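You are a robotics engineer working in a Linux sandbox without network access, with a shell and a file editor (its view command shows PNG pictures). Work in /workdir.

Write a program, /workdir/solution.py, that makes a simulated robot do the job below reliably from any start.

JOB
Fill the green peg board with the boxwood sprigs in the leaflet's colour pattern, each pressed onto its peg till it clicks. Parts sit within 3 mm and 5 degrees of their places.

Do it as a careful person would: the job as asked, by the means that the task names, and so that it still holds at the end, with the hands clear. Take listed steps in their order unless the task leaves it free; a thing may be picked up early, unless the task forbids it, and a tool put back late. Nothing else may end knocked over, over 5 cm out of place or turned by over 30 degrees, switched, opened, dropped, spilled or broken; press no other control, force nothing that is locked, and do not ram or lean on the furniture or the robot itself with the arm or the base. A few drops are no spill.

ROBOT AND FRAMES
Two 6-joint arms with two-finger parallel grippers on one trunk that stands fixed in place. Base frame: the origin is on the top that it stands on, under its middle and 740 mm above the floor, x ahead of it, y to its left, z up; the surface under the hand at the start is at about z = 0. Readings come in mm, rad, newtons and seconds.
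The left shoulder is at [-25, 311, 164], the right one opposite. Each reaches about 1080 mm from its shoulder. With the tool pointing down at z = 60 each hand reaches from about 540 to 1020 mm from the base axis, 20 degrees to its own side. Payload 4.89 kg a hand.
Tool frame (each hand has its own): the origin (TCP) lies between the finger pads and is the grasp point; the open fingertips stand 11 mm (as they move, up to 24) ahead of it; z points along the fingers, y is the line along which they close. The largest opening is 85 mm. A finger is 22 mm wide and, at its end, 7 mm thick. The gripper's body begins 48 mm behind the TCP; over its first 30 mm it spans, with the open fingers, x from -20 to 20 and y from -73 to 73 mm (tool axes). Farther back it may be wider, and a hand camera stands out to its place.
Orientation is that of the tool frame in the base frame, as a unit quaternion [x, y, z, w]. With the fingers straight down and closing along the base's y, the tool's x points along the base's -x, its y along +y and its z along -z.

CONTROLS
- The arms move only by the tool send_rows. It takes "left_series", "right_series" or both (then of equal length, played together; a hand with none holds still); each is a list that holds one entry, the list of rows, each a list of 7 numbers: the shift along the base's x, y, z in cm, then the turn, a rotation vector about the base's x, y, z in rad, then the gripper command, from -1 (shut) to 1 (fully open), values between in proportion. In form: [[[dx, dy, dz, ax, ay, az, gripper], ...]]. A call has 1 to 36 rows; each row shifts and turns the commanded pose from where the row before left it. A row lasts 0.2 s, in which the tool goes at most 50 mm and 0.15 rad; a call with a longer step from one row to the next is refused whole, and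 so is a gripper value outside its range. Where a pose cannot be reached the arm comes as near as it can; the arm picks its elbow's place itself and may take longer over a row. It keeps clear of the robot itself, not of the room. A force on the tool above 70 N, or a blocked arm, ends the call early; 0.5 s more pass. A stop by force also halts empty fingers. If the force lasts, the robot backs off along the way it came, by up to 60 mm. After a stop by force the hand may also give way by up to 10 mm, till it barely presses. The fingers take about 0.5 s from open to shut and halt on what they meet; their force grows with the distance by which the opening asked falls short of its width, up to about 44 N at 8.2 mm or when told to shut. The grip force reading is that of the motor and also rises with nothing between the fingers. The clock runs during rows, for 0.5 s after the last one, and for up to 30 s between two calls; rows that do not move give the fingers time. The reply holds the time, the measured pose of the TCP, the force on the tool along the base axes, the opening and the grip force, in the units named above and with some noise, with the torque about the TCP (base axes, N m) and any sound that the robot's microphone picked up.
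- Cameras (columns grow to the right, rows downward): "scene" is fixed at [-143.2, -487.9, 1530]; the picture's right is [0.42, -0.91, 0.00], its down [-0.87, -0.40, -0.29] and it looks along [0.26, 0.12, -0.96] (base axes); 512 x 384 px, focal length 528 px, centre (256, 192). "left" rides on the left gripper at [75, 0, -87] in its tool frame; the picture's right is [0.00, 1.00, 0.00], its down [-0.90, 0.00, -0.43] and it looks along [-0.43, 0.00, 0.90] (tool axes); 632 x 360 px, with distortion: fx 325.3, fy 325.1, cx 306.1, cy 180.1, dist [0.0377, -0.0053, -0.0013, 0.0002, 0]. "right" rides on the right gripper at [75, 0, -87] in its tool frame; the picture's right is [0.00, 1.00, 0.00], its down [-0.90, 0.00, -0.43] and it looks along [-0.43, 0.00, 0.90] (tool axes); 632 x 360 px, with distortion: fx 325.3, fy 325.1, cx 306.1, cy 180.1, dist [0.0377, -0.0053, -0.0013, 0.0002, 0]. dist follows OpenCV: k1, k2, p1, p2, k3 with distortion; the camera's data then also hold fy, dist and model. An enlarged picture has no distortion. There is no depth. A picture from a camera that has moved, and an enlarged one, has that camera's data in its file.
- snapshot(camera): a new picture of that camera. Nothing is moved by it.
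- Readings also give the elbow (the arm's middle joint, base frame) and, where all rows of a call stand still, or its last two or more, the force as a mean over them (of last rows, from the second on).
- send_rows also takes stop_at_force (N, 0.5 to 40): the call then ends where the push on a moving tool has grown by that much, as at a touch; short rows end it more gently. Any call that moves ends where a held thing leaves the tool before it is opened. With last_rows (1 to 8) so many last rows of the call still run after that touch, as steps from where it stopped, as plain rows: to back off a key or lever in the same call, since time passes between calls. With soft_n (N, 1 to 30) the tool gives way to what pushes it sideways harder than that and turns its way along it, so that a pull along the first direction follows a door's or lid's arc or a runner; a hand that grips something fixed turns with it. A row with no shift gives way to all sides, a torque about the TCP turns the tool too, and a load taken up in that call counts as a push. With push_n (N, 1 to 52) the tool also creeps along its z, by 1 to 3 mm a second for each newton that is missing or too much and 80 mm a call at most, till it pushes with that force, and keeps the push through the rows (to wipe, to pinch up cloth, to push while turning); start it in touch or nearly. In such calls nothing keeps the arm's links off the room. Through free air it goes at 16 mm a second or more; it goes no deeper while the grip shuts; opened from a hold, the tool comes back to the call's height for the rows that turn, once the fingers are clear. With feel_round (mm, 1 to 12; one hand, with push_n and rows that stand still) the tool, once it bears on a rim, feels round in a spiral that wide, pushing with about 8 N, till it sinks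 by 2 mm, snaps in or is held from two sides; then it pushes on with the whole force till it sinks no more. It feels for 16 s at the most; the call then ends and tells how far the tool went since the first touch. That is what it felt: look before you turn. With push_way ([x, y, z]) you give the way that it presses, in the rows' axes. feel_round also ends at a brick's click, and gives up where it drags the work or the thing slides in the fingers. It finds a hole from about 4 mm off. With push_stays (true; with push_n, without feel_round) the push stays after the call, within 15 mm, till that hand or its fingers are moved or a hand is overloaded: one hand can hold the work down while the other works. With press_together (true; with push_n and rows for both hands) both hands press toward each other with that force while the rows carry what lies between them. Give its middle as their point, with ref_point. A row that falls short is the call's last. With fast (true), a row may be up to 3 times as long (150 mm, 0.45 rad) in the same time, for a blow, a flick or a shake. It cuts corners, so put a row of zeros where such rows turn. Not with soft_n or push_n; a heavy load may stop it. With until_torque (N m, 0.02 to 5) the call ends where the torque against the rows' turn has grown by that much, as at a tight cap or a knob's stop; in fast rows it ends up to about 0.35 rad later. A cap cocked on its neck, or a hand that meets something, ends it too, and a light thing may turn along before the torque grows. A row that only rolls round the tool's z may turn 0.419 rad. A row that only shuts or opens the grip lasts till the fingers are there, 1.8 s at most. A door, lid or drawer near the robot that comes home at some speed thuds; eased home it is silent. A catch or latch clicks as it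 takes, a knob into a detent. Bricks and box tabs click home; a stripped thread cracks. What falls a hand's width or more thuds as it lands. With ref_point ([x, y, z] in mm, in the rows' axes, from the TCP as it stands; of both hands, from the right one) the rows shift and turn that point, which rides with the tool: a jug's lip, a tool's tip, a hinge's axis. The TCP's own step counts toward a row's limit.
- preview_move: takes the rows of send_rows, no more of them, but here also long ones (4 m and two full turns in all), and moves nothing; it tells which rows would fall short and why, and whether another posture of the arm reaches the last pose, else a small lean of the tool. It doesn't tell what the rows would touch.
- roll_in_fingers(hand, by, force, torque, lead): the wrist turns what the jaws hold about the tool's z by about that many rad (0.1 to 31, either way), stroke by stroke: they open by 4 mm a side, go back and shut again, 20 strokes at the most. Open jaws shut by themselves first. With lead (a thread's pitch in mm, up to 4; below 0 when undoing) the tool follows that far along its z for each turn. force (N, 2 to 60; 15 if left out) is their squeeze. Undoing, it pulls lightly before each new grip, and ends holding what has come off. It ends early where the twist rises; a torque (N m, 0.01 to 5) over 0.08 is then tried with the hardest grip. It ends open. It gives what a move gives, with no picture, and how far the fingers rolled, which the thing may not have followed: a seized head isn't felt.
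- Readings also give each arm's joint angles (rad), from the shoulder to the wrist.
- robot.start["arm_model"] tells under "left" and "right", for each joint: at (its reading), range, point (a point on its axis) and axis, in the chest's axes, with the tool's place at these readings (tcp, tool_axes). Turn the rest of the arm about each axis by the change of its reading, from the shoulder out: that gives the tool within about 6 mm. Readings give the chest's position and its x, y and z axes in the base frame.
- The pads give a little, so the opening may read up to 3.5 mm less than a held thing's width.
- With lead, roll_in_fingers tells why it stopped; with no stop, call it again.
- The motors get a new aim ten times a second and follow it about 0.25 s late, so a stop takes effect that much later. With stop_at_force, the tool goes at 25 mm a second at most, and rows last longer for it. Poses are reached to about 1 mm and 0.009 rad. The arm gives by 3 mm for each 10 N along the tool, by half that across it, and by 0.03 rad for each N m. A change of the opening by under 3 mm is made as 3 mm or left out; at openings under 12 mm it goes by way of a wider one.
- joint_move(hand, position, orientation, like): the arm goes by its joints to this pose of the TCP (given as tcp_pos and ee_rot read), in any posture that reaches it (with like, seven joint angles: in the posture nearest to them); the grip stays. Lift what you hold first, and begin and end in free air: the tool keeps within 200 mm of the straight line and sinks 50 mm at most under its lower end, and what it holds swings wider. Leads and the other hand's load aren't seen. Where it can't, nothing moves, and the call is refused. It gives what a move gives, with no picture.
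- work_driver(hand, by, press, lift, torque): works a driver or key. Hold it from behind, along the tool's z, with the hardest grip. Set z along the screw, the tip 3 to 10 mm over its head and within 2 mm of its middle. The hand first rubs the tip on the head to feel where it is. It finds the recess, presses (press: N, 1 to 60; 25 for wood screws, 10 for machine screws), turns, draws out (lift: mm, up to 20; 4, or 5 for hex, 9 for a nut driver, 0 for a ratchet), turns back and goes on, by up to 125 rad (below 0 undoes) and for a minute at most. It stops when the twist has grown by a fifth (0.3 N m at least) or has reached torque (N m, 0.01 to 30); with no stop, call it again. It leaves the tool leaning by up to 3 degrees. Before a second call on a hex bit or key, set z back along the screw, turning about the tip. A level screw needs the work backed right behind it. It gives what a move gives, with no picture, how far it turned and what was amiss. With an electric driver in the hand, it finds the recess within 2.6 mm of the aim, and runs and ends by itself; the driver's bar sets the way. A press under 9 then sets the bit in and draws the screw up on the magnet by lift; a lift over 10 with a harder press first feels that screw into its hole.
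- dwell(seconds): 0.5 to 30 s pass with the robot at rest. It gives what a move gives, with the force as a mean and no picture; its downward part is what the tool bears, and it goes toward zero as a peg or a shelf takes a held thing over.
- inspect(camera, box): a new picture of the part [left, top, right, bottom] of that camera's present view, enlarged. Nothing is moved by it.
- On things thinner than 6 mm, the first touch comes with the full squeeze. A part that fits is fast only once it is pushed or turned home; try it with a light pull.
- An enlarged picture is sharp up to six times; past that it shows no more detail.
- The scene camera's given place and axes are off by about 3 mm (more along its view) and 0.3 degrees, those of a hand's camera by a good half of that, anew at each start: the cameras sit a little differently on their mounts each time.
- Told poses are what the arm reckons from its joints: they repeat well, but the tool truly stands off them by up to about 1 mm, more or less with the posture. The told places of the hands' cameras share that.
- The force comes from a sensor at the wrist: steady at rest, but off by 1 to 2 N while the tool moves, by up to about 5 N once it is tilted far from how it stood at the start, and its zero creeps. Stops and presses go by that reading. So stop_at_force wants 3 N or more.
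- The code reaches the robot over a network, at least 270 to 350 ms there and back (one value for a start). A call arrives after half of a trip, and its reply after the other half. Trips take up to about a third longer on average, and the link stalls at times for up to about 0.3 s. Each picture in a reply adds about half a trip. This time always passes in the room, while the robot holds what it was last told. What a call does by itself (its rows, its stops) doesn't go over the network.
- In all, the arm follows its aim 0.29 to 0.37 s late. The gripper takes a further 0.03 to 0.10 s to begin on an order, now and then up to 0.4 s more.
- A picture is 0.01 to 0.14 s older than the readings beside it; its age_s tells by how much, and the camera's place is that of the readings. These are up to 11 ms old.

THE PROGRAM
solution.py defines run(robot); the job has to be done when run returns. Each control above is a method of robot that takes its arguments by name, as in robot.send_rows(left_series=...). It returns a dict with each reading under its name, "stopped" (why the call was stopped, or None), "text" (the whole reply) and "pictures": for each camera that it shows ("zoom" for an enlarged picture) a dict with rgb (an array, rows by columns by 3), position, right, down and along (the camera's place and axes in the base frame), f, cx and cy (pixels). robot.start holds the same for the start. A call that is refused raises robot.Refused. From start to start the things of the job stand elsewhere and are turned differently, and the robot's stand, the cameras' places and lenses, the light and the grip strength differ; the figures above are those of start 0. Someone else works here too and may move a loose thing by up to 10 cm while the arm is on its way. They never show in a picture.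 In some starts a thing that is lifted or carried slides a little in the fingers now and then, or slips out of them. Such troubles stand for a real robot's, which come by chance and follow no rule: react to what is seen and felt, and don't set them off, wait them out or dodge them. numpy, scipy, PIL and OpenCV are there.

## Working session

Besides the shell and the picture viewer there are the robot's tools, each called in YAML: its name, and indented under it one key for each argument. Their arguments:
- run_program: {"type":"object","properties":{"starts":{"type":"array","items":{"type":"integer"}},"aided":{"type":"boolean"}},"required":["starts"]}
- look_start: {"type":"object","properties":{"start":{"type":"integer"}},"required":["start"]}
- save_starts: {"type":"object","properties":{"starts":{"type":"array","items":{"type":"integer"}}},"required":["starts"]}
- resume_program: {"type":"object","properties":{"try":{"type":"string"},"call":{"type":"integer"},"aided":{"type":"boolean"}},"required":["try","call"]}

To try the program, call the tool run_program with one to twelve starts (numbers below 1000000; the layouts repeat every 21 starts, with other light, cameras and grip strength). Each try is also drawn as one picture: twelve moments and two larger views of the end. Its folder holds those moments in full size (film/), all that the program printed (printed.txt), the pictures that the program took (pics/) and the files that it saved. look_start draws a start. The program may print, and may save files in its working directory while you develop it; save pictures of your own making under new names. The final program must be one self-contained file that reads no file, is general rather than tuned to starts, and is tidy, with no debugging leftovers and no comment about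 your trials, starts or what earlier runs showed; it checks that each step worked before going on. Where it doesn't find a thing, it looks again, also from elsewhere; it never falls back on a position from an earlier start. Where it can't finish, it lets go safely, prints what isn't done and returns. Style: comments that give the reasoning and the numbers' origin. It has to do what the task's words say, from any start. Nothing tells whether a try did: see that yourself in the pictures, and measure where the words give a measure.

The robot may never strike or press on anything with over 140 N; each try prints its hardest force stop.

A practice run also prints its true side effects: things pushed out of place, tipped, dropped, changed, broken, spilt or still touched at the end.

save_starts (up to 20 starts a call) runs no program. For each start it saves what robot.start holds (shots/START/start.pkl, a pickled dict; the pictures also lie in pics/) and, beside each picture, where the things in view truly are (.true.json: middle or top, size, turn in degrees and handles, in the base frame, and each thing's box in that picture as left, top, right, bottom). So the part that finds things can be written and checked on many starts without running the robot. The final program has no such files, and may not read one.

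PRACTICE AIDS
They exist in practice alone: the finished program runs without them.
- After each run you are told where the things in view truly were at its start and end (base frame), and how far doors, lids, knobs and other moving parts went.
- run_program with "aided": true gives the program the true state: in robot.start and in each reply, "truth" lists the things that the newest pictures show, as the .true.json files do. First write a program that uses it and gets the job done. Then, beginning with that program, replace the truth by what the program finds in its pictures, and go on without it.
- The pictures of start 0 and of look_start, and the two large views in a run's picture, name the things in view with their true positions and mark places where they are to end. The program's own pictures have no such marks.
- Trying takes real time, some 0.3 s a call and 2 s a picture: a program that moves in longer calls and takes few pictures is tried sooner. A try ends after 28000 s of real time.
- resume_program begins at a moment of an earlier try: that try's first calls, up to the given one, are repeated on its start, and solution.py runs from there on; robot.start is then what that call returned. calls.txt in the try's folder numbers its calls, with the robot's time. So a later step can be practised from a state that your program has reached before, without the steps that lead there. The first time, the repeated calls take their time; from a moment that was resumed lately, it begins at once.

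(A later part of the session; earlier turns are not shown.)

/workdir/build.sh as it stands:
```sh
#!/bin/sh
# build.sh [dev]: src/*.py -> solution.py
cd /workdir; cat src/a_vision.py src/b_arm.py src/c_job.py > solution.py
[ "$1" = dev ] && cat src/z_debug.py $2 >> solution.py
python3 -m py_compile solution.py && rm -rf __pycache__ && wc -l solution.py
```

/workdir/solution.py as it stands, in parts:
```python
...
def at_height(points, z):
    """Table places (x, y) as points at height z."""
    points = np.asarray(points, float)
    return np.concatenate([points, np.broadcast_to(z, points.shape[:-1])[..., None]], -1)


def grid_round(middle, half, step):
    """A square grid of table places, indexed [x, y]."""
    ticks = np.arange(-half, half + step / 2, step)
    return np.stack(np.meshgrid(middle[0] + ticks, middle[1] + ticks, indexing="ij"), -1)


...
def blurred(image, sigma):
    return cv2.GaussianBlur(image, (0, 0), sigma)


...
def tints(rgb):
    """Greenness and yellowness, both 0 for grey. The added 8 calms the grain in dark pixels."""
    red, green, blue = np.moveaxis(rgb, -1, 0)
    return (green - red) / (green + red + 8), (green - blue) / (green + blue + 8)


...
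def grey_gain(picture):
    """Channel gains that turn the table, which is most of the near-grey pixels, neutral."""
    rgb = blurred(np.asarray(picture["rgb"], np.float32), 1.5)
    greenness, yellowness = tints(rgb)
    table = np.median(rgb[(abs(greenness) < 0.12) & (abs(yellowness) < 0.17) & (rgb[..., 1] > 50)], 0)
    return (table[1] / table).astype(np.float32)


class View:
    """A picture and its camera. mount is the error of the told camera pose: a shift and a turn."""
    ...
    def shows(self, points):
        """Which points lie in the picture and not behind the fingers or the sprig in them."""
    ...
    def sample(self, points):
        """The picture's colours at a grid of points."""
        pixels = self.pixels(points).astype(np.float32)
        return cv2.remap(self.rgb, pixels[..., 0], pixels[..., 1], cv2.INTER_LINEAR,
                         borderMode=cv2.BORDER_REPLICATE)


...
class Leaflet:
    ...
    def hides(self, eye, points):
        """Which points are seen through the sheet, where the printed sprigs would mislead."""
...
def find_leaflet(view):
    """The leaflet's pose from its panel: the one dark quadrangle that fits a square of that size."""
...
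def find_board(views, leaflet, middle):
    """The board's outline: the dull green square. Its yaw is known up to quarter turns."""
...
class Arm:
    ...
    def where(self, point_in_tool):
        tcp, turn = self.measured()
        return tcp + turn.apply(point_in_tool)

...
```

run_program:
  starts: [100,101,102,103,104,105,106,107,108,109,110]

```text
start 100: the program ran to its end; ended at 864 s after 471 calls; force stops 0; side effects: none; picture: runs/038_start100/film.png
truly, at the start (base frame, mm): boxwood sprig middle [504.0, -630.0, 23.0], turned -177.0 degrees; boxwood sprig middle [505.0, -799.0, 23.0], turned -175.0 degrees; boxwood sprig middle [418.0, -187.0, 23.0], turned 44.0 degrees; boxwood sprig middle [597.0, -801.0, 23.0], turned 152.0 degrees; boxwood sprig middle [148.0, -289.0, 23.0], turned -6.0 degrees; boxwood sprig middle [427.0, -821.0, 23.0], turned 123.0 degrees; boxwood sprig middle [433.0, -621.0, 23.0], turned -101.0 degrees; boxwood sprig middle [264.0, -752.0, 23.0], turned -24.0 degrees; boxwood sprig middle [637.0, -673.0, 23.0], turned -33.0 degrees; boxwood sprig middle [374.0, -714.0, 23.0], turned 168.0 degrees; boxwood sprig middle [168.0, -755.0, 23.0], turned 63.0 degrees; boxwood sprig middle [114.0, -57.0, 23.0], turned 125.0 degrees; boxwood sprig middle [484.0, -713.0, 23.0], turned -150.0 degrees; boxwood sprig middle [354.0, -629.0, 23.0], turned 65.0 degrees; boxwood sprig middle [219.0, -172.0, 23.0], turned -39.0 degrees; boxwood sprig middle [453.0, -51.0, 23.0], turned -78.0 degrees
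truly, at the end (base frame, mm): boxwood sprig middle [411.0, -464.0, 39.0], turned -160.0 degrees; boxwood sprig middle [410.0, -350.0, 39.0], turned -124.0 degrees; boxwood sprig middle [316.0, -351.0, 39.0], turned 25.0 degrees; boxwood sprig middle [223.0, -409.0, 39.0], turned -7.0 degrees; boxwood sprig middle [270.0, -380.0, 39.0], turned -160.0 degrees; boxwood sprig middle [270.0, -437.0, 39.0], turned -68.0 degrees; boxwood sprig middle [364.0, -493.0, 39.0], turned 157.0 degrees; boxwood sprig middle [411.0, -407.0, 39.0], turned -71.0 degrees; boxwood sprig middle [317.0, -465.0, 39.0], turned 18.0 degrees; boxwood sprig middle [317.0, -408.0, 39.0], turned -19.0 degrees; boxwood sprig middle [224.0, -523.0, 39.0], turned 176.0 degrees; boxwood sprig middle [364.0, -379.0, 39.0], turned 141.0 degrees; boxwood sprig middle [364.0, -436.0, 39.0], turned 41.0 degrees; boxwood sprig middle [270.0, -494.0, 39.0], turned -135.0 degrees; boxwood sprig middle [222.0, -352.0, 39.0], turned 122.0 degrees; boxwood sprig middle [318.0, -522.0, 39.0], turned -120.0 degrees

start 101: the program ran to its end; ended at 905 s after 498 calls; force stops 0; side effects: none; picture: runs/038_start101/film.png
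truly, at the start (base frame, mm): boxwood sprig middle [567.0, -626.0, 23.0], turned -173.0 degrees; boxwood sprig middle [431.0, -798.0, 23.0], turned 141.0 degrees; boxwood sprig middle [382.0, -80.0, 23.0], turned 99.0 degrees; boxwood sprig middle [344.0, -630.0, 23.0], turned 23.0 degrees; boxwood sprig middle [340.0, -188.0, 23.0], turned -156.0 degrees; boxwood sprig middle [466.0, -635.0, 23.0], turned -79.0 degrees; boxwood sprig middle [611.0, -736.0, 23.0], turned -154.0 degrees; boxwood sprig middle [330.0, -813.0, 23.0], turned -45.0 degrees; boxwood sprig middle [521.0, -721.0, 23.0], turned 59.0 degrees; boxwood sprig middle [358.0, -709.0, 23.0], turned 153.0 degrees; boxwood sprig middle [125.0, -726.0, 23.0], turned 2.0 degrees; boxwood sprig middle [489.0, -66.0, 23.0], turned 3.0 degrees; boxwood sprig middle [568.0, -833.0, 23.0], turned -34.0 degrees; boxwood sprig middle [260.0, -702.0, 23.0], turned -14.0 degrees; boxwood sprig middle [164.0, -239.0, 23.0], turned 30.0 degrees; boxwood sprig middle [232.0, -17.0, 23.0], turned -122.0 degrees
truly, at the end (base frame, mm): boxwood sprig middle [221.0, -361.0, 39.0], turned -81.0 degrees; boxwood sprig middle [221.0, -532.0, 39.0], turned 153.0 degrees; boxwood sprig middle [221.0, -418.0, 39.0], turned 50.0 degrees; boxwood sprig middle [409.0, -531.0, 39.0], turned 41.0 degrees; boxwood sprig middle [315.0, -474.0, 39.0], turned 142.0 degrees; boxwood sprig middle [362.0, -446.0, 39.0], turned 160.0 degrees; boxwood sprig middle [362.0, -389.0, 39.0], turned -46.0 degrees; boxwood sprig middle [315.0, -360.0, 39.0], turned -112.0 degrees; boxwood sprig middle [268.0, -503.0, 39.0], turned -11.0 degrees; boxwood sprig middle [268.0, -389.0, 39.0], turned 100.0 degrees; boxwood sprig middle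 [409.0, -417.0, 39.0], turned -163.0 degrees; boxwood sprig middle [315.0, -417.0, 39.0], turned 82.0 degrees; boxwood sprig middle [268.0, -446.0, 39.0], turned -44.0 degrees; boxwood sprig middle [362.0, -503.0, 39.0], turned -8.0 degrees; boxwood sprig middle [409.0, -474.0, 39.0], turned 34.0 degrees; boxwood sprig middle [221.0, -475.0, 39.0], turned -48.0 degrees

start 102: the program ran to its end; ended at 961 s after 508 calls; force stops 0; side effects: none; picture: runs/038_start102/film.png
truly, at the start (base frame, mm): boxwood sprig middle [552.0, -623.0, 23.0], turned -163.0 degrees; boxwood sprig middle [399.0, -789.0, 23.0], turned -21.0 degrees; boxwood sprig middle [332.0, -122.0, 23.0], turned 84.0 degrees; boxwood sprig middle [338.0, -630.0, 23.0], turned 40.0 degrees; boxwood sprig middle [238.0, -636.0, 23.0], turned -154.0 degrees; boxwood sprig middle [425.0, -631.0, 23.0], turned -59.0 degrees; boxwood sprig middle [273.0, -835.0, 23.0], turned -147.0 degrees; boxwood sprig middle [459.0, -875.0, 23.0], turned -83.0 degrees; boxwood sprig middle [502.0, -731.0, 23.0], turned 73.0 degrees; boxwood sprig middle [550.0, -829.0, 23.0], turned -128.0 degrees; boxwood sprig middle [91.0, -636.0, 23.0], turned -48.0 degrees; boxwood sprig middle [63.0, -284.0, 23.0], turned 121.0 degrees; boxwood sprig middle [657.0, -689.0, 23.0], turned -139.0 degrees; boxwood sprig middle [249.0, -753.0, 23.0], turned -4.0 degrees; boxwood sprig middle [109.0, -60.0, 23.0], turned 121.0 degrees; boxwood sprig middle [363.0, -207.0, 23.0], turned 111.0 degrees
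truly, at the end (base frame, mm): boxwood sprig middle [225.0, -423.0, 39.0], turned -154.0 degrees; boxwood sprig middle [224.0, -366.0, 39.0], turned 45.0 degrees; boxwood sprig middle [413.0, -420.0, 39.0], turned 37.0 degrees; boxwood sprig middle [412.0, -364.0, 39.0], turned 90.0 degrees; boxwood sprig middle [319.0, -479.0, 39.0], turned -112.0 degrees; boxwood sprig middle [366.0, -450.0, 39.0], turned 71.0 degrees; boxwood sprig middle [367.0, -507.0, 39.0], turned -43.0 degrees; boxwood sprig middle [226.0, -537.0, 39.0], turned -118.0 degrees; boxwood sprig middle [365.0, -393.0, 39.0], turned -26.0 degrees; boxwood sprig middle [319.0, -422.0, 39.0], turned 110.0 degrees; boxwood sprig middle [225.0, -480.0, 39.0], turned -108.0 degrees; boxwood sprig middle [271.0, -394.0, 39.0], turned 43.0 degrees; boxwood sprig middle [272.0, -451.0, 39.0], turned 25.0 degrees; boxwood sprig middle [273.0, -508.0, 39.0], turned -135.0 degrees; boxwood sprig middle [414.0, -534.0, 39.0], turned 38.0 degrees; boxwood sprig middle [413.0, -477.0, 39.0], turned 33.0 degrees

start 103: the program ran to its end; ended at 78 s after 55 calls; force stops 0; side effects: none; picture: runs/038_start103/film.png
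truly, at the start (base frame, mm): boxwood sprig middle [505.0, -531.0, 23.0], turned -174.0 degrees; boxwood sprig middle [434.0, -694.0, 23.0], turned 112.0 degrees; boxwood sprig middle [457.0, -9.0, 23.0], turned 166.0 degrees; boxwood sprig middle [128.0, -558.0, 23.0], turned -109.0 degrees; boxwood sprig middle [335.0, -664.0, 23.0], turned -148.0 degrees; boxwood sprig middle [362.0, -4.0, 23.0], turned 166.0 degrees; boxwood sprig middle [422.0, -521.0, 23.0], turned -55.0 degrees; boxwood sprig middle [424.0, -610.0, 23.0], turned -52.0 degrees; boxwood sprig middle [348.0, -755.0, 23.0], turned 155.0 degrees; boxwood sprig middle [625.0, -543.0, 23.0], turned 37.0 degrees; boxwood sprig middle [585.0, -663.0, 23.0], turned 7.0 degrees; boxwood sprig middle [237.0, -557.0, 23.0], turned -161.0 degrees; boxwood sprig middle [327.0, -140.0, 23.0], turned -80.0 degrees; boxwood sprig middle [521.0, -742.0, 23.0], turned -28.0 degrees; boxwood sprig middle [144.0, -651.0, 23.0], turned -65.0 degrees; boxwood sprig middle [135.0, -260.0, 23.0], turned -137.0 degrees
truly, at the end (base frame, mm): boxwood sprig middle [505.0, -531.0, 23.0], turned -174.0 degrees; boxwood sprig middle [434.0, -694.0, 23.0], turned 112.0 degrees; boxwood sprig middle [457.0, -9.0, 23.0], turned 166.0 degrees; boxwood sprig middle [128.0, -558.0, 23.0], turned -109.0 degrees; boxwood sprig middle [335.0, -664.0, 23.0], turned -148.0 degrees; boxwood sprig middle [362.0, -4.0, 23.0], turned 166.0 degrees; boxwood sprig middle [422.0, -521.0, 23.0], turned -55.0 degrees; boxwood sprig middle [424.0, -610.0, 23.0], turned -52.0 degrees; boxwood sprig middle [348.0, -755.0, 23.0], turned 155.0 degrees; boxwood sprig middle [585.0, -663.0, 23.0], turned 7.0 degrees; boxwood sprig middle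 [237.0, -557.0, 23.0], turned -161.0 degrees; boxwood sprig middle [327.0, -140.0, 23.0], turned -80.0 degrees; boxwood sprig middle [521.0, -742.0, 23.0], turned -28.0 degrees; boxwood sprig middle [144.0, -651.0, 23.0], turned -65.0 degrees; boxwood sprig middle [135.0, -260.0, 23.0], turned -137.0 degrees; boxwood sprig middle [427.0, -109.0, 23.0], turned 72.0 degrees

start 104: the program ran to its end; ended at 798 s after 462 calls; force stops 0; side effects: none; picture: runs/038_start104/film.png
truly, at the start (base frame, mm): boxwood sprig middle [513.0, -663.0, 23.0], turned 163.0 degrees; boxwood sprig middle [93.0, -708.0, 23.0], turned 37.0 degrees; boxwood sprig middle [316.0, -632.0, 23.0], turned 9.0 degrees; boxwood sprig middle [262.0, -750.0, 23.0], turned -89.0 degrees; boxwood sprig middle [442.0, -176.0, 23.0], turned 123.0 degrees; boxwood sprig middle [419.0, -626.0, 23.0], turned -79.0 degrees; boxwood sprig middle [620.0, -783.0, 23.0], turned 64.0 degrees; boxwood sprig middle [409.0, -828.0, 23.0], turned -42.0 degrees; boxwood sprig middle [421.0, -711.0, 23.0], turned 178.0 degrees; boxwood sprig middle [344.0, -729.0, 23.0], turned 164.0 degrees; boxwood sprig middle [175.0, -756.0, 23.0], turned -177.0 degrees; boxwood sprig middle [218.0, -210.0, 23.0], turned -102.0 degrees; boxwood sprig middle [539.0, -779.0, 23.0], turned 19.0 degrees; boxwood sprig middle [134.0, -566.0, 23.0], turned 158.0 degrees; boxwood sprig middle [276.0, -101.0, 23.0], turned 33.0 degrees; boxwood sprig middle [462.0, -263.0, 23.0], turned -101.0 degrees
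truly, at the end (base frame, mm): boxwood sprig middle [415.0, -420.0, 39.0], turned -170.0 degrees; boxwood sprig middle [321.0, -362.0, 39.0], turned 131.0 degrees; boxwood sprig middle [415.0, -476.0, 39.0], turned -161.0 degrees; boxwood sprig middle [415.0, -363.0, 39.0], turned 55.0 degrees; boxwood sprig middle [321.0, -419.0, 39.0], turned -25.0 degrees; boxwood sprig middle [368.0, -448.0, 39.0], turned 86.0 degrees; boxwood sprig middle [368.0, -391.0, 39.0], turned -38.0 degrees; boxwood sprig middle [320.0, -533.0, 39.0], turned 77.0 degrees; boxwood sprig middle [367.0, -505.0, 39.0], turned -5.0 degrees; boxwood sprig middle [321.0, -476.0, 39.0], turned -155.0 degrees; boxwood sprig middle [414.0, -533.0, 39.0], turned -169.0 degrees; boxwood sprig middle [273.0, -504.0, 39.0], turned -127.0 degrees; boxwood sprig middle [274.0, -447.0, 39.0], turned -158.0 degrees; boxwood sprig middle [274.0, -390.0, 39.0], turned 64.0 degrees; boxwood sprig middle [227.0, -418.0, 39.0], turned -133.0 degrees; boxwood sprig middle [227.0, -475.0, 39.0], turned -45.0 degrees

start 105: the program ran to its end; ended at 902 s after 492 calls; force stops 0; side effects: none; picture: runs/038_start105/film.png
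truly, at the start (base frame, mm): boxwood sprig middle [515.0, -553.0, 23.0], turned -155.0 degrees; boxwood sprig middle [438.0, -662.0, 23.0], turned 134.0 degrees; boxwood sprig middle [421.0, -29.0, 23.0], turned -145.0 degrees; boxwood sprig middle [344.0, -530.0, 23.0], turned 23.0 degrees; boxwood sprig middle [324.0, -613.0, 23.0], turned -97.0 degrees; boxwood sprig middle [314.0, 53.0, 23.0], turned -164.0 degrees; boxwood sprig middle [431.0, -546.0, 23.0], turned -56.0 degrees; boxwood sprig middle [228.0, -661.0, 23.0], turned 84.0 degrees; boxwood sprig middle [352.0, -722.0, 23.0], turned -30.0 degrees; boxwood sprig middle [551.0, -633.0, 23.0], turned 165.0 degrees; boxwood sprig middle [154.0, -565.0, 23.0], turned -143.0 degrees; boxwood sprig middle [191.0, -30.0, 23.0], turned 21.0 degrees; boxwood sprig middle [633.0, -656.0, 23.0], turned -64.0 degrees; boxwood sprig middle [247.0, -557.0, 23.0], turned 160.0 degrees; boxwood sprig middle [552.0, 12.0, 23.0], turned 63.0 degrees; boxwood sprig middle [422.0, -137.0, 23.0], turned -48.0 degrees
truly, at the end (base frame, mm): boxwood sprig middle [318.0, -248.0, 39.0], turned -102.0 degrees; boxwood sprig middle [224.0, -247.0, 39.0], turned -143.0 degrees; boxwood sprig middle [224.0, -304.0, 39.0], turned -155.0 degrees; boxwood sprig middle [412.0, -249.0, 39.0], turned 71.0 degrees; boxwood sprig middle [317.0, -362.0, 39.0], turned -52.0 degrees; boxwood sprig middle [365.0, -334.0, 39.0], turned 149.0 degrees; boxwood sprig middle [364.0, -391.0, 39.0], turned -36.0 degrees; boxwood sprig middle [317.0, -419.0, 39.0], turned 133.0 degrees; boxwood sprig middle [318.0, -305.0, 39.0], turned 34.0 degrees; boxwood sprig middle [270.0, -390.0, 39.0], turned -164.0 degrees; boxwood sprig middle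 [223.0, -418.0, 39.0], turned -87.0 degrees; boxwood sprig middle [271.0, -276.0, 39.0], turned 150.0 degrees; boxwood sprig middle [271.0, -333.0, 39.0], turned -30.0 degrees; boxwood sprig middle [365.0, -277.0, 39.0], turned 15.0 degrees; boxwood sprig middle [223.0, -361.0, 39.0], turned -151.0 degrees; boxwood sprig middle [412.0, -306.0, 39.0], turned 99.0 degrees

start 106: the program ran to its end; ended at 816 s after 450 calls; force stops 0; side effects: none; picture: runs/038_start106/film.png
truly, at the start (base frame, mm): boxwood sprig middle [500.0, -746.0, 23.0], turned 116.0 degrees; boxwood sprig middle [64.0, -672.0, 23.0], turned -49.0 degrees; boxwood sprig middle [234.0, -78.0, 23.0], turned -128.0 degrees; boxwood sprig middle [352.0, -623.0, 23.0], turned 27.0 degrees; boxwood sprig middle [157.0, -693.0, 23.0], turned -106.0 degrees; boxwood sprig middle [331.0, -228.0, 23.0], turned -78.0 degrees; boxwood sprig middle [651.0, -736.0, 23.0], turned 18.0 degrees; boxwood sprig middle [432.0, -618.0, 23.0], turned 92.0 degrees; boxwood sprig middle [342.0, -790.0, 23.0], turned -64.0 degrees; boxwood sprig middle [495.0, -840.0, 23.0], turned -90.0 degrees; boxwood sprig middle [401.0, -709.0, 23.0], turned 131.0 degrees; boxwood sprig middle [255.0, -803.0, 23.0], turned -171.0 degrees; boxwood sprig middle [225.0, -208.0, 23.0], turned 128.0 degrees; boxwood sprig middle [508.0, -615.0, 23.0], turned -178.0 degrees; boxwood sprig middle [229.0, -628.0, 23.0], turned 88.0 degrees; boxwood sprig middle [342.0, -40.0, 23.0], turned -95.0 degrees
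truly, at the end (base frame, mm): boxwood sprig middle [227.0, -365.0, 39.0], turned 173.0 degrees; boxwood sprig middle [227.0, -422.0, 39.0], turned 45.0 degrees; boxwood sprig middle [416.0, -477.0, 39.0], turned 164.0 degrees; boxwood sprig middle [415.0, -420.0, 39.0], turned 65.0 degrees; boxwood sprig middle [275.0, -507.0, 39.0], turned -56.0 degrees; boxwood sprig middle [369.0, -449.0, 39.0], turned -120.0 degrees; boxwood sprig middle [368.0, -392.0, 39.0], turned 86.0 degrees; boxwood sprig middle [417.0, -534.0, 39.0], turned 100.0 degrees; boxwood sprig middle [322.0, -478.0, 39.0], turned -19.0 degrees; boxwood sprig middle [369.0, -506.0, 39.0], turned -59.0 degrees; boxwood sprig middle [228.0, -479.0, 39.0], turned 153.0 degrees; boxwood sprig middle [321.0, -421.0, 39.0], turned -106.0 degrees; boxwood sprig middle [275.0, -450.0, 39.0], turned 76.0 degrees; boxwood sprig middle [274.0, -393.0, 39.0], turned -143.0 degrees; boxwood sprig middle [415.0, -363.0, 39.0], turned 146.0 degrees; boxwood sprig middle [229.0, -536.0, 39.0], turned 175.0 degrees

start 107: the program ran to its end; ended at 912 s after 487 calls; force stops 0; side effects: none; picture: runs/038_start107/film.png
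truly, at the start (base frame, mm): boxwood sprig middle [447.0, -633.0, 23.0], turned -68.0 degrees; boxwood sprig middle [662.0, -758.0, 23.0], turned 71.0 degrees; boxwood sprig middle [468.0, 56.0, 23.0], turned -57.0 degrees; boxwood sprig middle [344.0, -630.0, 23.0], turned 23.0 degrees; boxwood sprig middle [264.0, -710.0, 23.0], turned -118.0 degrees; boxwood sprig middle [374.0, -3.0, 23.0], turned 172.0 degrees; boxwood sprig middle [600.0, -602.0, 23.0], turned 107.0 degrees; boxwood sprig middle [169.0, -749.0, 23.0], turned 84.0 degrees; boxwood sprig middle [279.0, -795.0, 23.0], turned 146.0 degrees; boxwood sprig middle [432.0, -715.0, 23.0], turned 76.0 degrees; boxwood sprig middle [344.0, -710.0, 23.0], turned 144.0 degrees; boxwood sprig middle [134.0, -523.0, 23.0], turned -16.0 degrees; boxwood sprig middle [390.0, -262.0, 23.0], turned 11.0 degrees; boxwood sprig middle [439.0, -790.0, 23.0], turned 88.0 degrees; boxwood sprig middle [236.0, -630.0, 23.0], turned 157.0 degrees; boxwood sprig middle [349.0, -104.0, 23.0], turned -169.0 degrees
truly, at the end (base frame, mm): boxwood sprig middle [423.0, -535.0, 39.0], turned -56.0 degrees; boxwood sprig middle [236.0, -420.0, 39.0], turned 130.0 degrees; boxwood sprig middle [330.0, -364.0, 39.0], turned -94.0 degrees; boxwood sprig middle [424.0, -421.0, 39.0], turned 58.0 degrees; boxwood sprig middle [377.0, -392.0, 39.0], turned -58.0 degrees; boxwood sprig middle [377.0, -449.0, 39.0], turned 114.0 degrees; boxwood sprig middle [283.0, -392.0, 39.0], turned 88.0 degrees; boxwood sprig middle [235.0, -534.0, 39.0], turned 121.0 degrees; boxwood sprig middle [330.0, -421.0, 39.0], turned -154.0 degrees; boxwood sprig middle [376.0, -506.0, 39.0], turned 101.0 degrees; boxwood sprig middle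 [329.0, -535.0, 39.0], turned 167.0 degrees; boxwood sprig middle [282.0, -506.0, 39.0], turned 17.0 degrees; boxwood sprig middle [283.0, -449.0, 39.0], turned -21.0 degrees; boxwood sprig middle [329.0, -478.0, 39.0], turned 122.0 degrees; boxwood sprig middle [235.0, -477.0, 39.0], turned -171.0 degrees; boxwood sprig middle [236.0, -363.0, 39.0], turned 161.0 degrees

start 108: the program ran to its end; ended at 988 s after 527 calls; force stops 0; side effects: none; picture: runs/038_start108/film.png
truly, at the start (base frame, mm): boxwood sprig middle [601.0, -653.0, 23.0], turned -84.0 degrees; boxwood sprig middle [45.0, -735.0, 23.0], turned -58.0 degrees; boxwood sprig middle [159.0, 37.0, 23.0], turned 123.0 degrees; boxwood sprig middle [344.0, -630.0, 23.0], turned 23.0 degrees; boxwood sprig middle [173.0, -652.0, 23.0], turned 8.0 degrees; boxwood sprig middle [521.0, -58.0, 23.0], turned -160.0 degrees; boxwood sprig middle [451.0, -627.0, 23.0], turned -56.0 degrees; boxwood sprig middle [424.0, -710.0, 23.0], turned -52.0 degrees; boxwood sprig middle [258.0, -803.0, 23.0], turned -47.0 degrees; boxwood sprig middle [514.0, -714.0, 23.0], turned 60.0 degrees; boxwood sprig middle [344.0, -710.0, 23.0], turned 144.0 degrees; boxwood sprig middle [359.0, -798.0, 23.0], turned 167.0 degrees; boxwood sprig middle [141.0, -203.0, 23.0], turned -77.0 degrees; boxwood sprig middle [571.0, -801.0, 23.0], turned 116.0 degrees; boxwood sprig middle [249.0, -652.0, 23.0], turned -72.0 degrees; boxwood sprig middle [233.0, -176.0, 23.0], turned 70.0 degrees
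truly, at the end (base frame, mm): boxwood sprig middle [225.0, -410.0, 39.0], turned -59.0 degrees; boxwood sprig middle [224.0, -467.0, 39.0], turned 15.0 degrees; boxwood sprig middle [318.0, -524.0, 39.0], turned 24.0 degrees; boxwood sprig middle [413.0, -410.0, 39.0], turned 66.0 degrees; boxwood sprig middle [318.0, -467.0, 39.0], turned 61.0 degrees; boxwood sprig middle [366.0, -439.0, 39.0], turned 156.0 degrees; boxwood sprig middle [271.0, -496.0, 39.0], turned -47.0 degrees; boxwood sprig middle [413.0, -353.0, 39.0], turned 3.0 degrees; boxwood sprig middle [272.0, -382.0, 39.0], turned 19.0 degrees; boxwood sprig middle [319.0, -410.0, 39.0], turned 94.0 degrees; boxwood sprig middle [224.0, -524.0, 39.0], turned 158.0 degrees; boxwood sprig middle [365.0, -496.0, 39.0], turned -151.0 degrees; boxwood sprig middle [272.0, -439.0, 39.0], turned -159.0 degrees; boxwood sprig middle [366.0, -382.0, 39.0], turned 161.0 degrees; boxwood sprig middle [225.0, -353.0, 39.0], turned -4.0 degrees; boxwood sprig middle [412.0, -524.0, 39.0], turned -7.0 degrees

start 109: the program ran to its end; ended at 903 s after 492 calls; force stops 0; side effects: none; picture: runs/038_start109/film.png
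truly, at the start (base frame, mm): boxwood sprig middle [521.0, -627.0, 23.0], turned 64.0 degrees; boxwood sprig middle [487.0, -807.0, 23.0], turned 157.0 degrees; boxwood sprig middle [343.0, 17.0, 23.0], turned -134.0 degrees; boxwood sprig middle [619.0, -748.0, 23.0], turned -136.0 degrees; boxwood sprig middle [302.0, -655.0, 23.0], turned 105.0 degrees; boxwood sprig middle [249.0, -226.0, 23.0], turned -24.0 degrees; boxwood sprig middle [435.0, -626.0, 23.0], turned -60.0 degrees; boxwood sprig middle [424.0, -710.0, 23.0], turned -52.0 degrees; boxwood sprig middle [352.0, -824.0, 23.0], turned -26.0 degrees; boxwood sprig middle [509.0, -722.0, 23.0], turned 59.0 degrees; boxwood sprig middle [38.0, -678.0, 23.0], turned 146.0 degrees; boxwood sprig middle [254.0, -769.0, 23.0], turned -126.0 degrees; boxwood sprig middle [432.0, -209.0, 23.0], turned -66.0 degrees; boxwood sprig middle [577.0, -842.0, 23.0], turned 43.0 degrees; boxwood sprig middle [137.0, -601.0, 23.0], turned 109.0 degrees; boxwood sprig middle [502.0, -99.0, 23.0], turned -46.0 degrees
truly, at the end (base frame, mm): boxwood sprig middle [419.0, -523.0, 39.0], turned 65.0 degrees; boxwood sprig middle [231.0, -522.0, 39.0], turned 166.0 degrees; boxwood sprig middle [420.0, -352.0, 39.0], turned -178.0 degrees; boxwood sprig middle [231.0, -465.0, 39.0], turned -77.0 degrees; boxwood sprig middle [325.0, -408.0, 39.0], turned 155.0 degrees; boxwood sprig middle [278.0, -437.0, 39.0], turned -77.0 degrees; boxwood sprig middle [325.0, -465.0, 39.0], turned -37.0 degrees; boxwood sprig middle [325.0, -522.0, 39.0], turned -31.0 degrees; boxwood sprig middle [373.0, -380.0, 39.0], turned 34.0 degrees; boxwood sprig middle [278.0, -494.0, 39.0], turned 72.0 degrees; boxwood sprig middle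 [326.0, -351.0, 39.0], turned -102.0 degrees; boxwood sprig middle [279.0, -380.0, 39.0], turned -53.0 degrees; boxwood sprig middle [372.0, -437.0, 39.0], turned -103.0 degrees; boxwood sprig middle [372.0, -494.0, 39.0], turned 67.0 degrees; boxwood sprig middle [231.0, -408.0, 39.0], turned 175.0 degrees; boxwood sprig middle [232.0, -351.0, 39.0], turned -59.0 degrees

start 110: the program ran to its end; ended at 896 s after 473 calls; force stops 0; side effects: none; picture: runs/038_start110/film.png
truly, at the start (base frame, mm): boxwood sprig middle [467.0, -572.0, 23.0], turned -174.0 degrees; boxwood sprig middle [434.0, -663.0, 23.0], turned -167.0 degrees; boxwood sprig middle [80.0, -306.0, 23.0], turned -87.0 degrees; boxwood sprig middle [350.0, -580.0, 23.0], turned 0.0 degrees; boxwood sprig middle [247.0, -688.0, 23.0], turned -23.0 degrees; boxwood sprig middle [383.0, -181.0, 23.0], turned -70.0 degrees; boxwood sprig middle [333.0, -670.0, 23.0], turned 74.0 degrees; boxwood sprig middle [291.0, -789.0, 23.0], turned 11.0 degrees; boxwood sprig middle [554.0, -626.0, 23.0], turned 134.0 degrees; boxwood sprig middle [567.0, -779.0, 23.0], turned -2.0 degrees; boxwood sprig middle [143.0, -669.0, 23.0], turned -155.0 degrees; boxwood sprig middle [93.0, -781.0, 23.0], turned 101.0 degrees; boxwood sprig middle [284.0, -51.0, 23.0], turned -26.0 degrees; boxwood sprig middle [388.0, -809.0, 23.0], turned -4.0 degrees; boxwood sprig middle [221.0, -595.0, 23.0], turned -178.0 degrees; boxwood sprig middle [186.0, -29.0, 23.0], turned -70.0 degrees
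truly, at the end (base frame, mm): boxwood sprig middle [291.0, -472.0, 39.0], turned -167.0 degrees; boxwood sprig middle [387.0, -302.0, 39.0], turned -115.0 degrees; boxwood sprig middle [197.0, -414.0, 39.0], turned -167.0 degrees; boxwood sprig middle [293.0, -301.0, 39.0], turned 54.0 degrees; boxwood sprig middle [338.0, -444.0, 39.0], turned 25.0 degrees; boxwood sprig middle [245.0, -386.0, 39.0], turned -93.0 degrees; boxwood sprig middle [292.0, -358.0, 39.0], turned 130.0 degrees; boxwood sprig middle [197.0, -471.0, 39.0], turned 49.0 degrees; boxwood sprig middle [245.0, -329.0, 39.0], turned -134.0 degrees; boxwood sprig middle [339.0, -330.0, 39.0], turned 51.0 degrees; boxwood sprig middle [199.0, -300.0, 39.0], turned -44.0 degrees; boxwood sprig middle [291.0, -415.0, 39.0], turned -172.0 degrees; boxwood sprig middle [339.0, -387.0, 39.0], turned -78.0 degrees; boxwood sprig middle [244.0, -443.0, 39.0], turned 37.0 degrees; boxwood sprig middle [386.0, -359.0, 39.0], turned -123.0 degrees; boxwood sprig middle [385.0, -473.0, 39.0], turned -152.0 degrees
```

```bash
cd /workdir; cut -c1-220 runs/038_start103/printed.txt | head -90; ls runs/038_start103/pics; python3 tmp/sum.py -q runs/038_* | cut -c1-400
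```

```text
> prepare
   #1 t=7.4 n=33 [356.2, -477.6, 340.3] F [-0.1, -0.3, -0.2] T [0.05, 0.0, 0.01] w 85.1  
   #2 t=9.0 n=3 [356.1, -478.4, 401.9] F [0.2, -0.6, -0.2] T [0.09, 0.03, 0.01] w 85.1  
   #4 t=11.3 n=5 [334.1, -420.2, 404.1] F [-1.1, -1.6, -0.9] T [0.23, -0.07, -0.07] w 85.1  
   #5 snapshot
   #7 t=14.8 n=8 [326.0, -399.5, 343.8] F [0.5, 0.3, 0.6] T [-0.02, 0.08, 0.02] w 85.1  
   #8 snapshot
   #9 preview (row 1: the arm would meet the robot's body; short by 25.0 mm and 0.017 rad; another postu
   #10 preview (row 1: the arm would meet the robot's body; short by 25.0 mm and 0.017 rad; another postu
   #12 t=19.6 n=11 [388.8, -709.9, 402.5] F [0.1, 0.3, 0.0] T [-0.03, 0.03, 0.02] w 85.1  
   #13 snapshot
   #15 t=24.1 n=13 [70.2, -693.9, 404.1] F [1.0, -0.3, 0.0] T [0.08, 0.16, 0.04] w 85.1  
   #16 snapshot
   #18 t=32.2 n=31 [110.5, -145.3, 403.8] F [-1.2, -0.4, -1.1] T [-0.02, -0.15, 0.11] w 85.1  
   #19 snapshot
   #21 t=35.5 n=7 [231.3, 52.7, 403.6] F [-0.6, -0.3, -1.1] T [-0.01, -0.1, 0.05] w 85.1  
   #22 snapshot
   #24 t=38.2 n=4 [271.1, 140.7, 402.5] F [0.0, -0.8, -0.1] T [0.11, -0.02, 0.03] w 85.1  
   #25 snapshot
   #27 t=41.7 n=8 [388.6, 9.7, 402.4] F [0.5, 0.2, -0.2] T [-0.04, 0.08, 0.02] w 85.1  
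   #28 snapshot
   > set_up [View, View, View, View, View, View, View]
   < set_up False 
   #30 t=44.8 n=5 [387.3, 139.8, 404.2] F [0.8, 0.4, -0.2] T [-0.04, 0.08, 0.01] w 85.1  
   #31 snapshot
   #33 t=49.1 n=12 [229.2, -21.1, 402.2] F [0.5, 0.1, -0.3] T [-0.01, 0.09, 0.05] w 85.1  
   #34 snapshot
   #36 t=53.0 n=10 [263.6, -217.0, 403.9] F [-1.4, -0.5, -1.5] T [0.0, -0.12, 0.08] w 85.1  
   #37 snapshot
   #39 t=56.4 n=8 [361.8, -290.1, 403.0] F [-0.3, -0.2, -0.1] T [0.02, 0.0, 0.01] w 85.1  
   #40 snapshot
   #42 t=59.7 n=7 [361.9, -550.2, 403.1] F [-0.3, -0.6, -0.5] T [0.08, -0.02, 0.0] w 85.1  
   #43 snapshot
   #45 t=63.2 n=8 [263.0, -623.2, 403.7] F [-0.3, -0.2, -0.6] T [0.09, 0.02, -0.02] w 85.1  
   #46 snapshot
   #48 t=67.0 n=10 [396.9, -800.0, 403.3] F [0.4, 0.7, -0.5] T [-0.09, 0.04, 0.0] w 85.1  
   #49 snapshot
   #51 t=71.6 n=13 [150.8, -791.7, 403.8] F [0.9, -0.2, 0.2] T [0.04, 0.14, 0.04] w 85.1  
   #52 snapshot
   > set_up [View, View, View, View, View, View, View, View]
   < set_up False 
Stopped: the board and its pegs were not found.
> finish
   #53 t=73.7 n=2 [150.5, -792.9, 403.7] F [0.6, -0.1, -0.2] T [0.04, 0.09, 0.03] w 85.1  
   #55 t=77.4 n=12 [334.9, -419.8, 403.2] F [-1.1, -1.0, -1.3] T [0.12, -0.07, -0.05] w 85.1  
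< finish None 
Not done: no sprig is seated on pegs [1, 2, 3, 4, 5, 6, 7, 8, 9, 10, 11, 12, 13, 14, 15, 16, 17, 18], counted row by row from the far left.
REAL 49 cpu 1
                                                                                                                                                                                                                            
000_left.json
000_left.png
000_right.json
000_right.png
000_scene.json
000_scene.png
006_right.json
006_right.png
010_right.json
010_right.png
015_right.json
015_right.png
019_right.json
019_right.png
024_right.json
024_right.png
027_right.json
027_right.png
031_right.json
031_right.png
034_right.json
034_right.png
038_right.json
038_right.png
041_right.json
041_right.png
045_right.json
045_right.png
049_right.json
049_right.png
052_right.json
052_right.png
056_right.json
056_right.png
059_right.json
059_right.png
063_right.json
063_right.png
== runs/038_start100
 Board(  ([ 323.64, -444.28]), yaw= (0.0006703856974173429)) Leaflet(  ([ 520.5 , -369.68]), yaw= (0.00884055457261119)) mount [-0.7 -0.41 -0.77] [-0.19 0.1 0.07] ggggywygyygywygggg n=18 
 CHECK_BOARD
 REAL 554 cpu 10
== runs/038_start101
 Board(  ([ 323.06, -445.33]), yaw= (0.0005636931730696073)) Leaflet(  ([ 510.83, -351.11]), yaw= (-0.044354747383389626)) mount [0.47 1.97 1.78] [-0.15 -0.06 -0.04] ggggywygyygywygggg n=18 
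 CHECK_BOARD
 REAL 598 cpu 12
== runs/038_start102
 Board(  ([ 323.05, -444.96]), yaw= (-0.0029855473884930453)) Leaflet(  ([ 486.31, -354.07]), yaw= (-0.027986075309277)) mount [-0.94 -0.28 2.37] [-0.05 0.04 0.01] ggggywygyygywygggg n=18 
 CHECK_BOARD
 REAL 626 cpu 10
== runs/038_start103
 Stopped: the board and its pegs were not found.
 Not done: no sprig is seated on pegs [1, 2, 3, 4, 5, 6, 7, 8, 9, 10, 11, 12, 13, 14, 15, 16, 17, 18], counted row by row from the far left.
 REAL 49 cpu 1
== runs/038_start104
 Board(  ([ 323.3 , -445.54]), yaw= (0.003249482470093552)) Leaflet(  ([ 518.55, -376.75]), yaw= (0.015705993380365137)) mount [ 1.51 -2.14 -0.32] [-0.12 -0.08 -0.04] ggggywygyygywygggg n=18 
 CHECK_BOARD
 REAL 518 cpu 10
== runs/038_start105
 Board(  ([ 323.33, -343.89]), yaw= (0.0009080257900039039)) Leaflet(  ([ 504.72, -276.25]), yaw= (0.0041607289993781885)) mount [ 0.72 -2.19 -1.49] [-0.04 0.16 0.04] ggggywygyygywygggg n=18 
fill 2: Lgreen[ 80. 130.] T lean0.00 dev [-0.01 0.17] probes6(-0.3,-1.2) snap@0.3
 CHECK_BOARD
 REAL 594 cpu 10
== runs/038_start106
 Board(  ([ 323.72, -445.48]), yaw= (0.004705773703202799)) Leaflet(  ([ 520.65, -358.06]), yaw= (0.011870225757334082)) mount [-0.32 -0.88 2.81] [-0.11 -0.04 -0. ] ggggywygyygywygggg n=18 
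 CHECK_BOARD
 REAL 521 cpu 9
== runs/038_start107
 Board(  ([ 324.57, -445.87]), yaw= (3.847018674281074e-06)) Leaflet(  ([ 494.04, -306.81]), yaw= (-0.10396086077370989)) mount [-0.02 -1.05 0.07] [-0.12 -0.08 -0.08] ggggywygyygywygggg n=18 
 CHECK_BOARD
 REAL 586 cpu 10
== runs/038_start108
 Board(  ([ 323.92, -444.53]), yaw= (-0.0017052105241691113)) Leaflet(  ([ 512.91, -347.28]), yaw= (-0.08848718074545817)) mount [-1.34 -3.18 -1.51] [-0.31 -0.03 0.03] ggggywygyygywygggg n=18 
fill 2: Lgreen[ 402. -219.] T lean0.00 dev [-0.49 1.23] probes7(1.5,-0.8) snap@12.0
fill 10: Lgreen[ 602. -652.] Tfail STAND_UP S[[ 662. -624.4 23. ] tilt 0 az 0] Lgreen[160. 38.] T lean0.00 dev [-0.55 1.85] probes1(0.2,-0.4) snap@15.6
 CHECK_BOARD
 REAL 637 cpu 14
== runs/038_start109
 Board(  ([ 325.01, -444.3 ]), yaw= (-0.0028421974532184292)) Leaflet(  ([ 527.59, -369.88]), yaw= (-0.004452975298988176)) mount [-0.5 -1.36 0.49] [ 0.03 -0.02 0.05] ggggywygyygywygggg n=18 
fill 9: Lyellow[ 436. -625.] T lean0.00 dev [ 0.01 -0.05] probes5(-0.8,0.2) snap@16.0
fill 2: Lgreen[498. 125.] T lean0.00 dev [1.01 0.47] probes5(-1.4,-0.2) snap@14.3
fill 1: Lgreen[ 204. -142.] T lean0.00 dev [-0.13 0.81] probes5(-1.3,-0.2) snap@14.5
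fill 7: Lgreen[ 38. -678.] T lean0.00 FIND_BOARD_AGAIN dev [0.26 0.01] probes1(-0.8,-0.3) snap@15.1
 CHECK_BOARD
 REAL 606 cpu 10
== runs/038_start110
 Board(  ([ 294.05, -390.8 ]), yaw= (-0.00012207870173875808)) Leaflet(  ([ 459.86, -310.42]), yaw= (0.012368812192106182)) mount [-0.35 0.53 0.34] [-0.14 0.18 0.05] ggggywygyygywygggg n=18  FIND_BOARD_AGAIN
 CHECK_BOARD
 REAL 577 cpu 10
```

View /workdir/runs/038_start103/film.png

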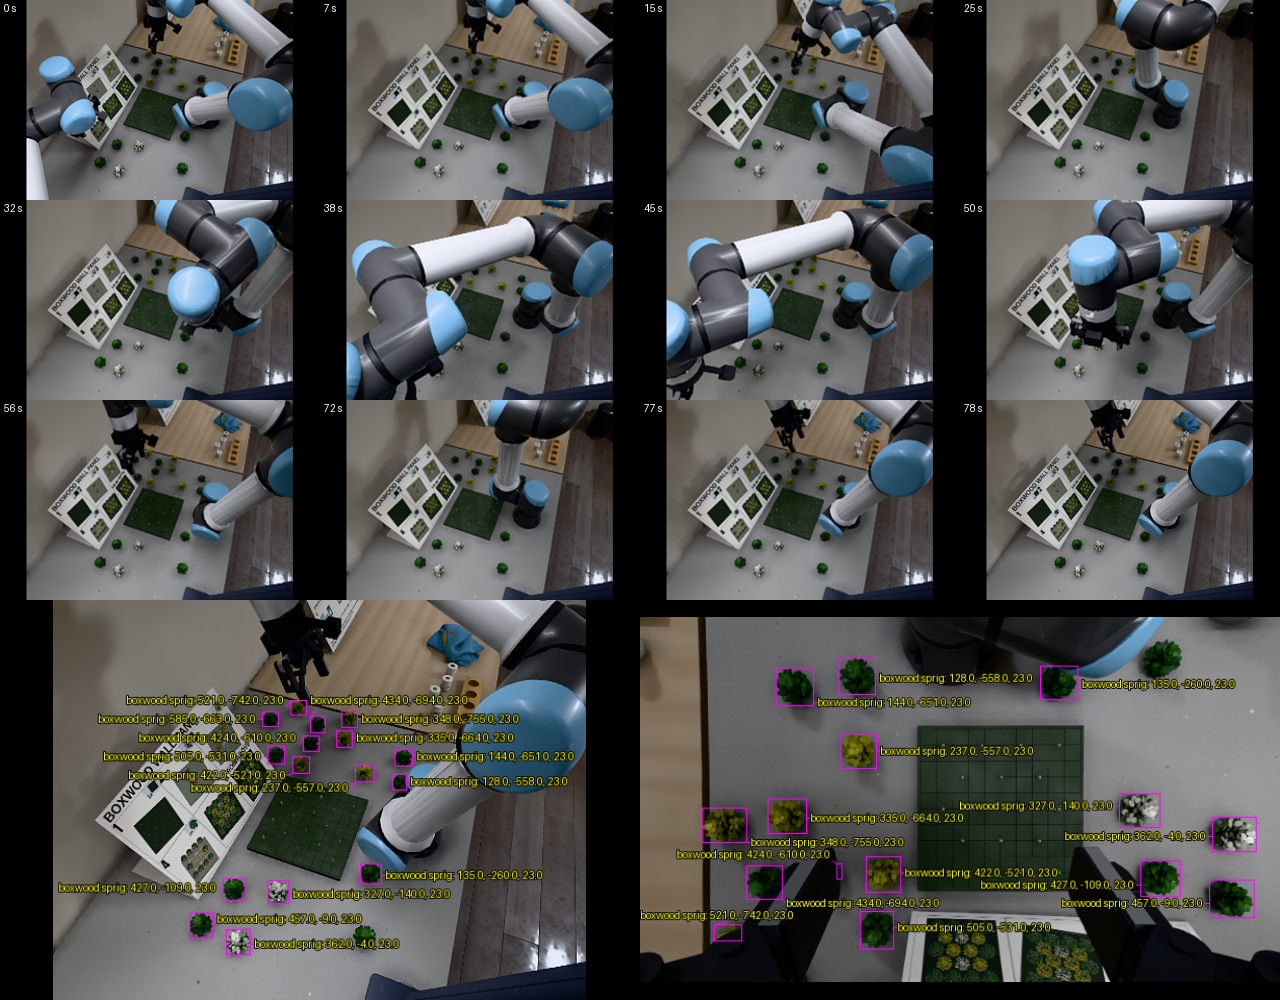

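```bash
cd /workdir; ./build.sh; ls tmp/*.py | tr '\n' ' '; cat runs/038_start103/pics/006_right.json; cat > tmp/fb.py <<'E'
import sys,json,glob,numpy as np,cv2
sys.path.insert(0,'/workdir'); sys.dont_write_bytecode=True
import solution as S
from PIL import Image
def load(f):
    p=json.load(open(f)); p={k:(np.array(v) if isinstance(v,list) else v) for k,v in p.items()}
    p['rgb']=np.array(Image.open(f[:-4]+'png').convert('RGB')); return p
def setup(run):
    fs=sorted(glob.glob(run+'/pics/*_right.json'))[1:]
    P=[load(f) for f in fs[:9]]
    gain=S.grey_gain(P[0]); V=[S.View(p,gain,np.zeros(6)) for p in P]
    k=next(i for i in range(1,7) if S.find_leaflet(V[i])); leaf=S.find_leaflet(V[k])
    return gain,leaf,[V[0]]+V[k+1:k+7]
if __name__=='__main__':
    gain,leaf,V=setup(sys.argv[1]); print(gain,leaf)
    print(S.find_board(V,leaf,np.array([360,-340.])))
    grid=S.grid_round((360,-340),540,3.); pts=S.at_height(grid,16); ims=[]; votes=0
    for v in V:
        rgb=v.sample(pts); g,y=S.tints(S.blurred(rgb,1)); seen=v.shows(pts)&~leaf.hides(v.eye,pts)
        d=(g>0.025)&(y>0.13); votes=votes+np.where(d,1,-0.7)*seen
        ims.append(np.vstack([np.clip(rgb*1.5,0,255)*seen[...,None],np.dstack([d*seen*255]*3)]))
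    ims.append(np.vstack([np.dstack([(votes>0)*255]*3)]*2))
    Image.fromarray(np.hstack(ims).astype(np.uint8)).resize((1900,475)).save('/workdir/tmp/fb.png')
E
python3 tmp/fb.py runs/038_start103
```

```text
1391 solution.py
tmp/av.py tmp/ax.py tmp/bd.py tmp/cam.py tmp/carry.py tmp/cov.py tmp/cov2.py tmp/dd.py tmp/dv.py tmp/e1.py tmp/e2.py tmp/e3.py tmp/e30.py tmp/e31.py tmp/e32.py tmp/e33.py tmp/e34.py tmp/e4.py tmp/e5.py tmp/e6.py tmp/ed.py tmp/ex.py tmp/fit.py tmp/fs.py tmp/held.py tmp/lay.py tmp/mm.py tmp/mont.py tmp/pl.py tmp/pl2.py tmp/pr.py tmp/q.py tmp/sd.py tmp/st.py tmp/st2.py tmp/sum.py tmp/t1.py tmp/t10.py tmp/t11.py tmp/t2.py tmp/t3.py tmp/t4.py tmp/t5.py tmp/t6.py tmp/t7.py tmp/t8.py tmp/t8b.py tmp/t9.py tmp/truthdb.py tmp/x1.py tmp/x10.py tmp/x11.py tmp/x2.py tmp/x3.py tmp/x4.py tmp/x5.py tmp/x6.py tmp/x7.py tmp/x8.py tmp/x9.py {"position": [303.7, -419.7, 514.8], "right": [-0.0015, 1.0, 0.0013], "down": [1.0, 0.0015, 0.0063], "along": [0.0063, 0.0013, -1.0], "f": 325.3, "cx": 306.1, "cy": 180.1, "fy": 325.1, "dist": [0.0377, -0.0053, -0.0013, 0.0002, 0], "model": "radial", "age_s": 0.04}[0.9655669 1.        1.077422 ] Leaflet(place=array([ 489.69856626, -270.31722289]), yaw=np.float64(-0.027151087023471732))
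None
```

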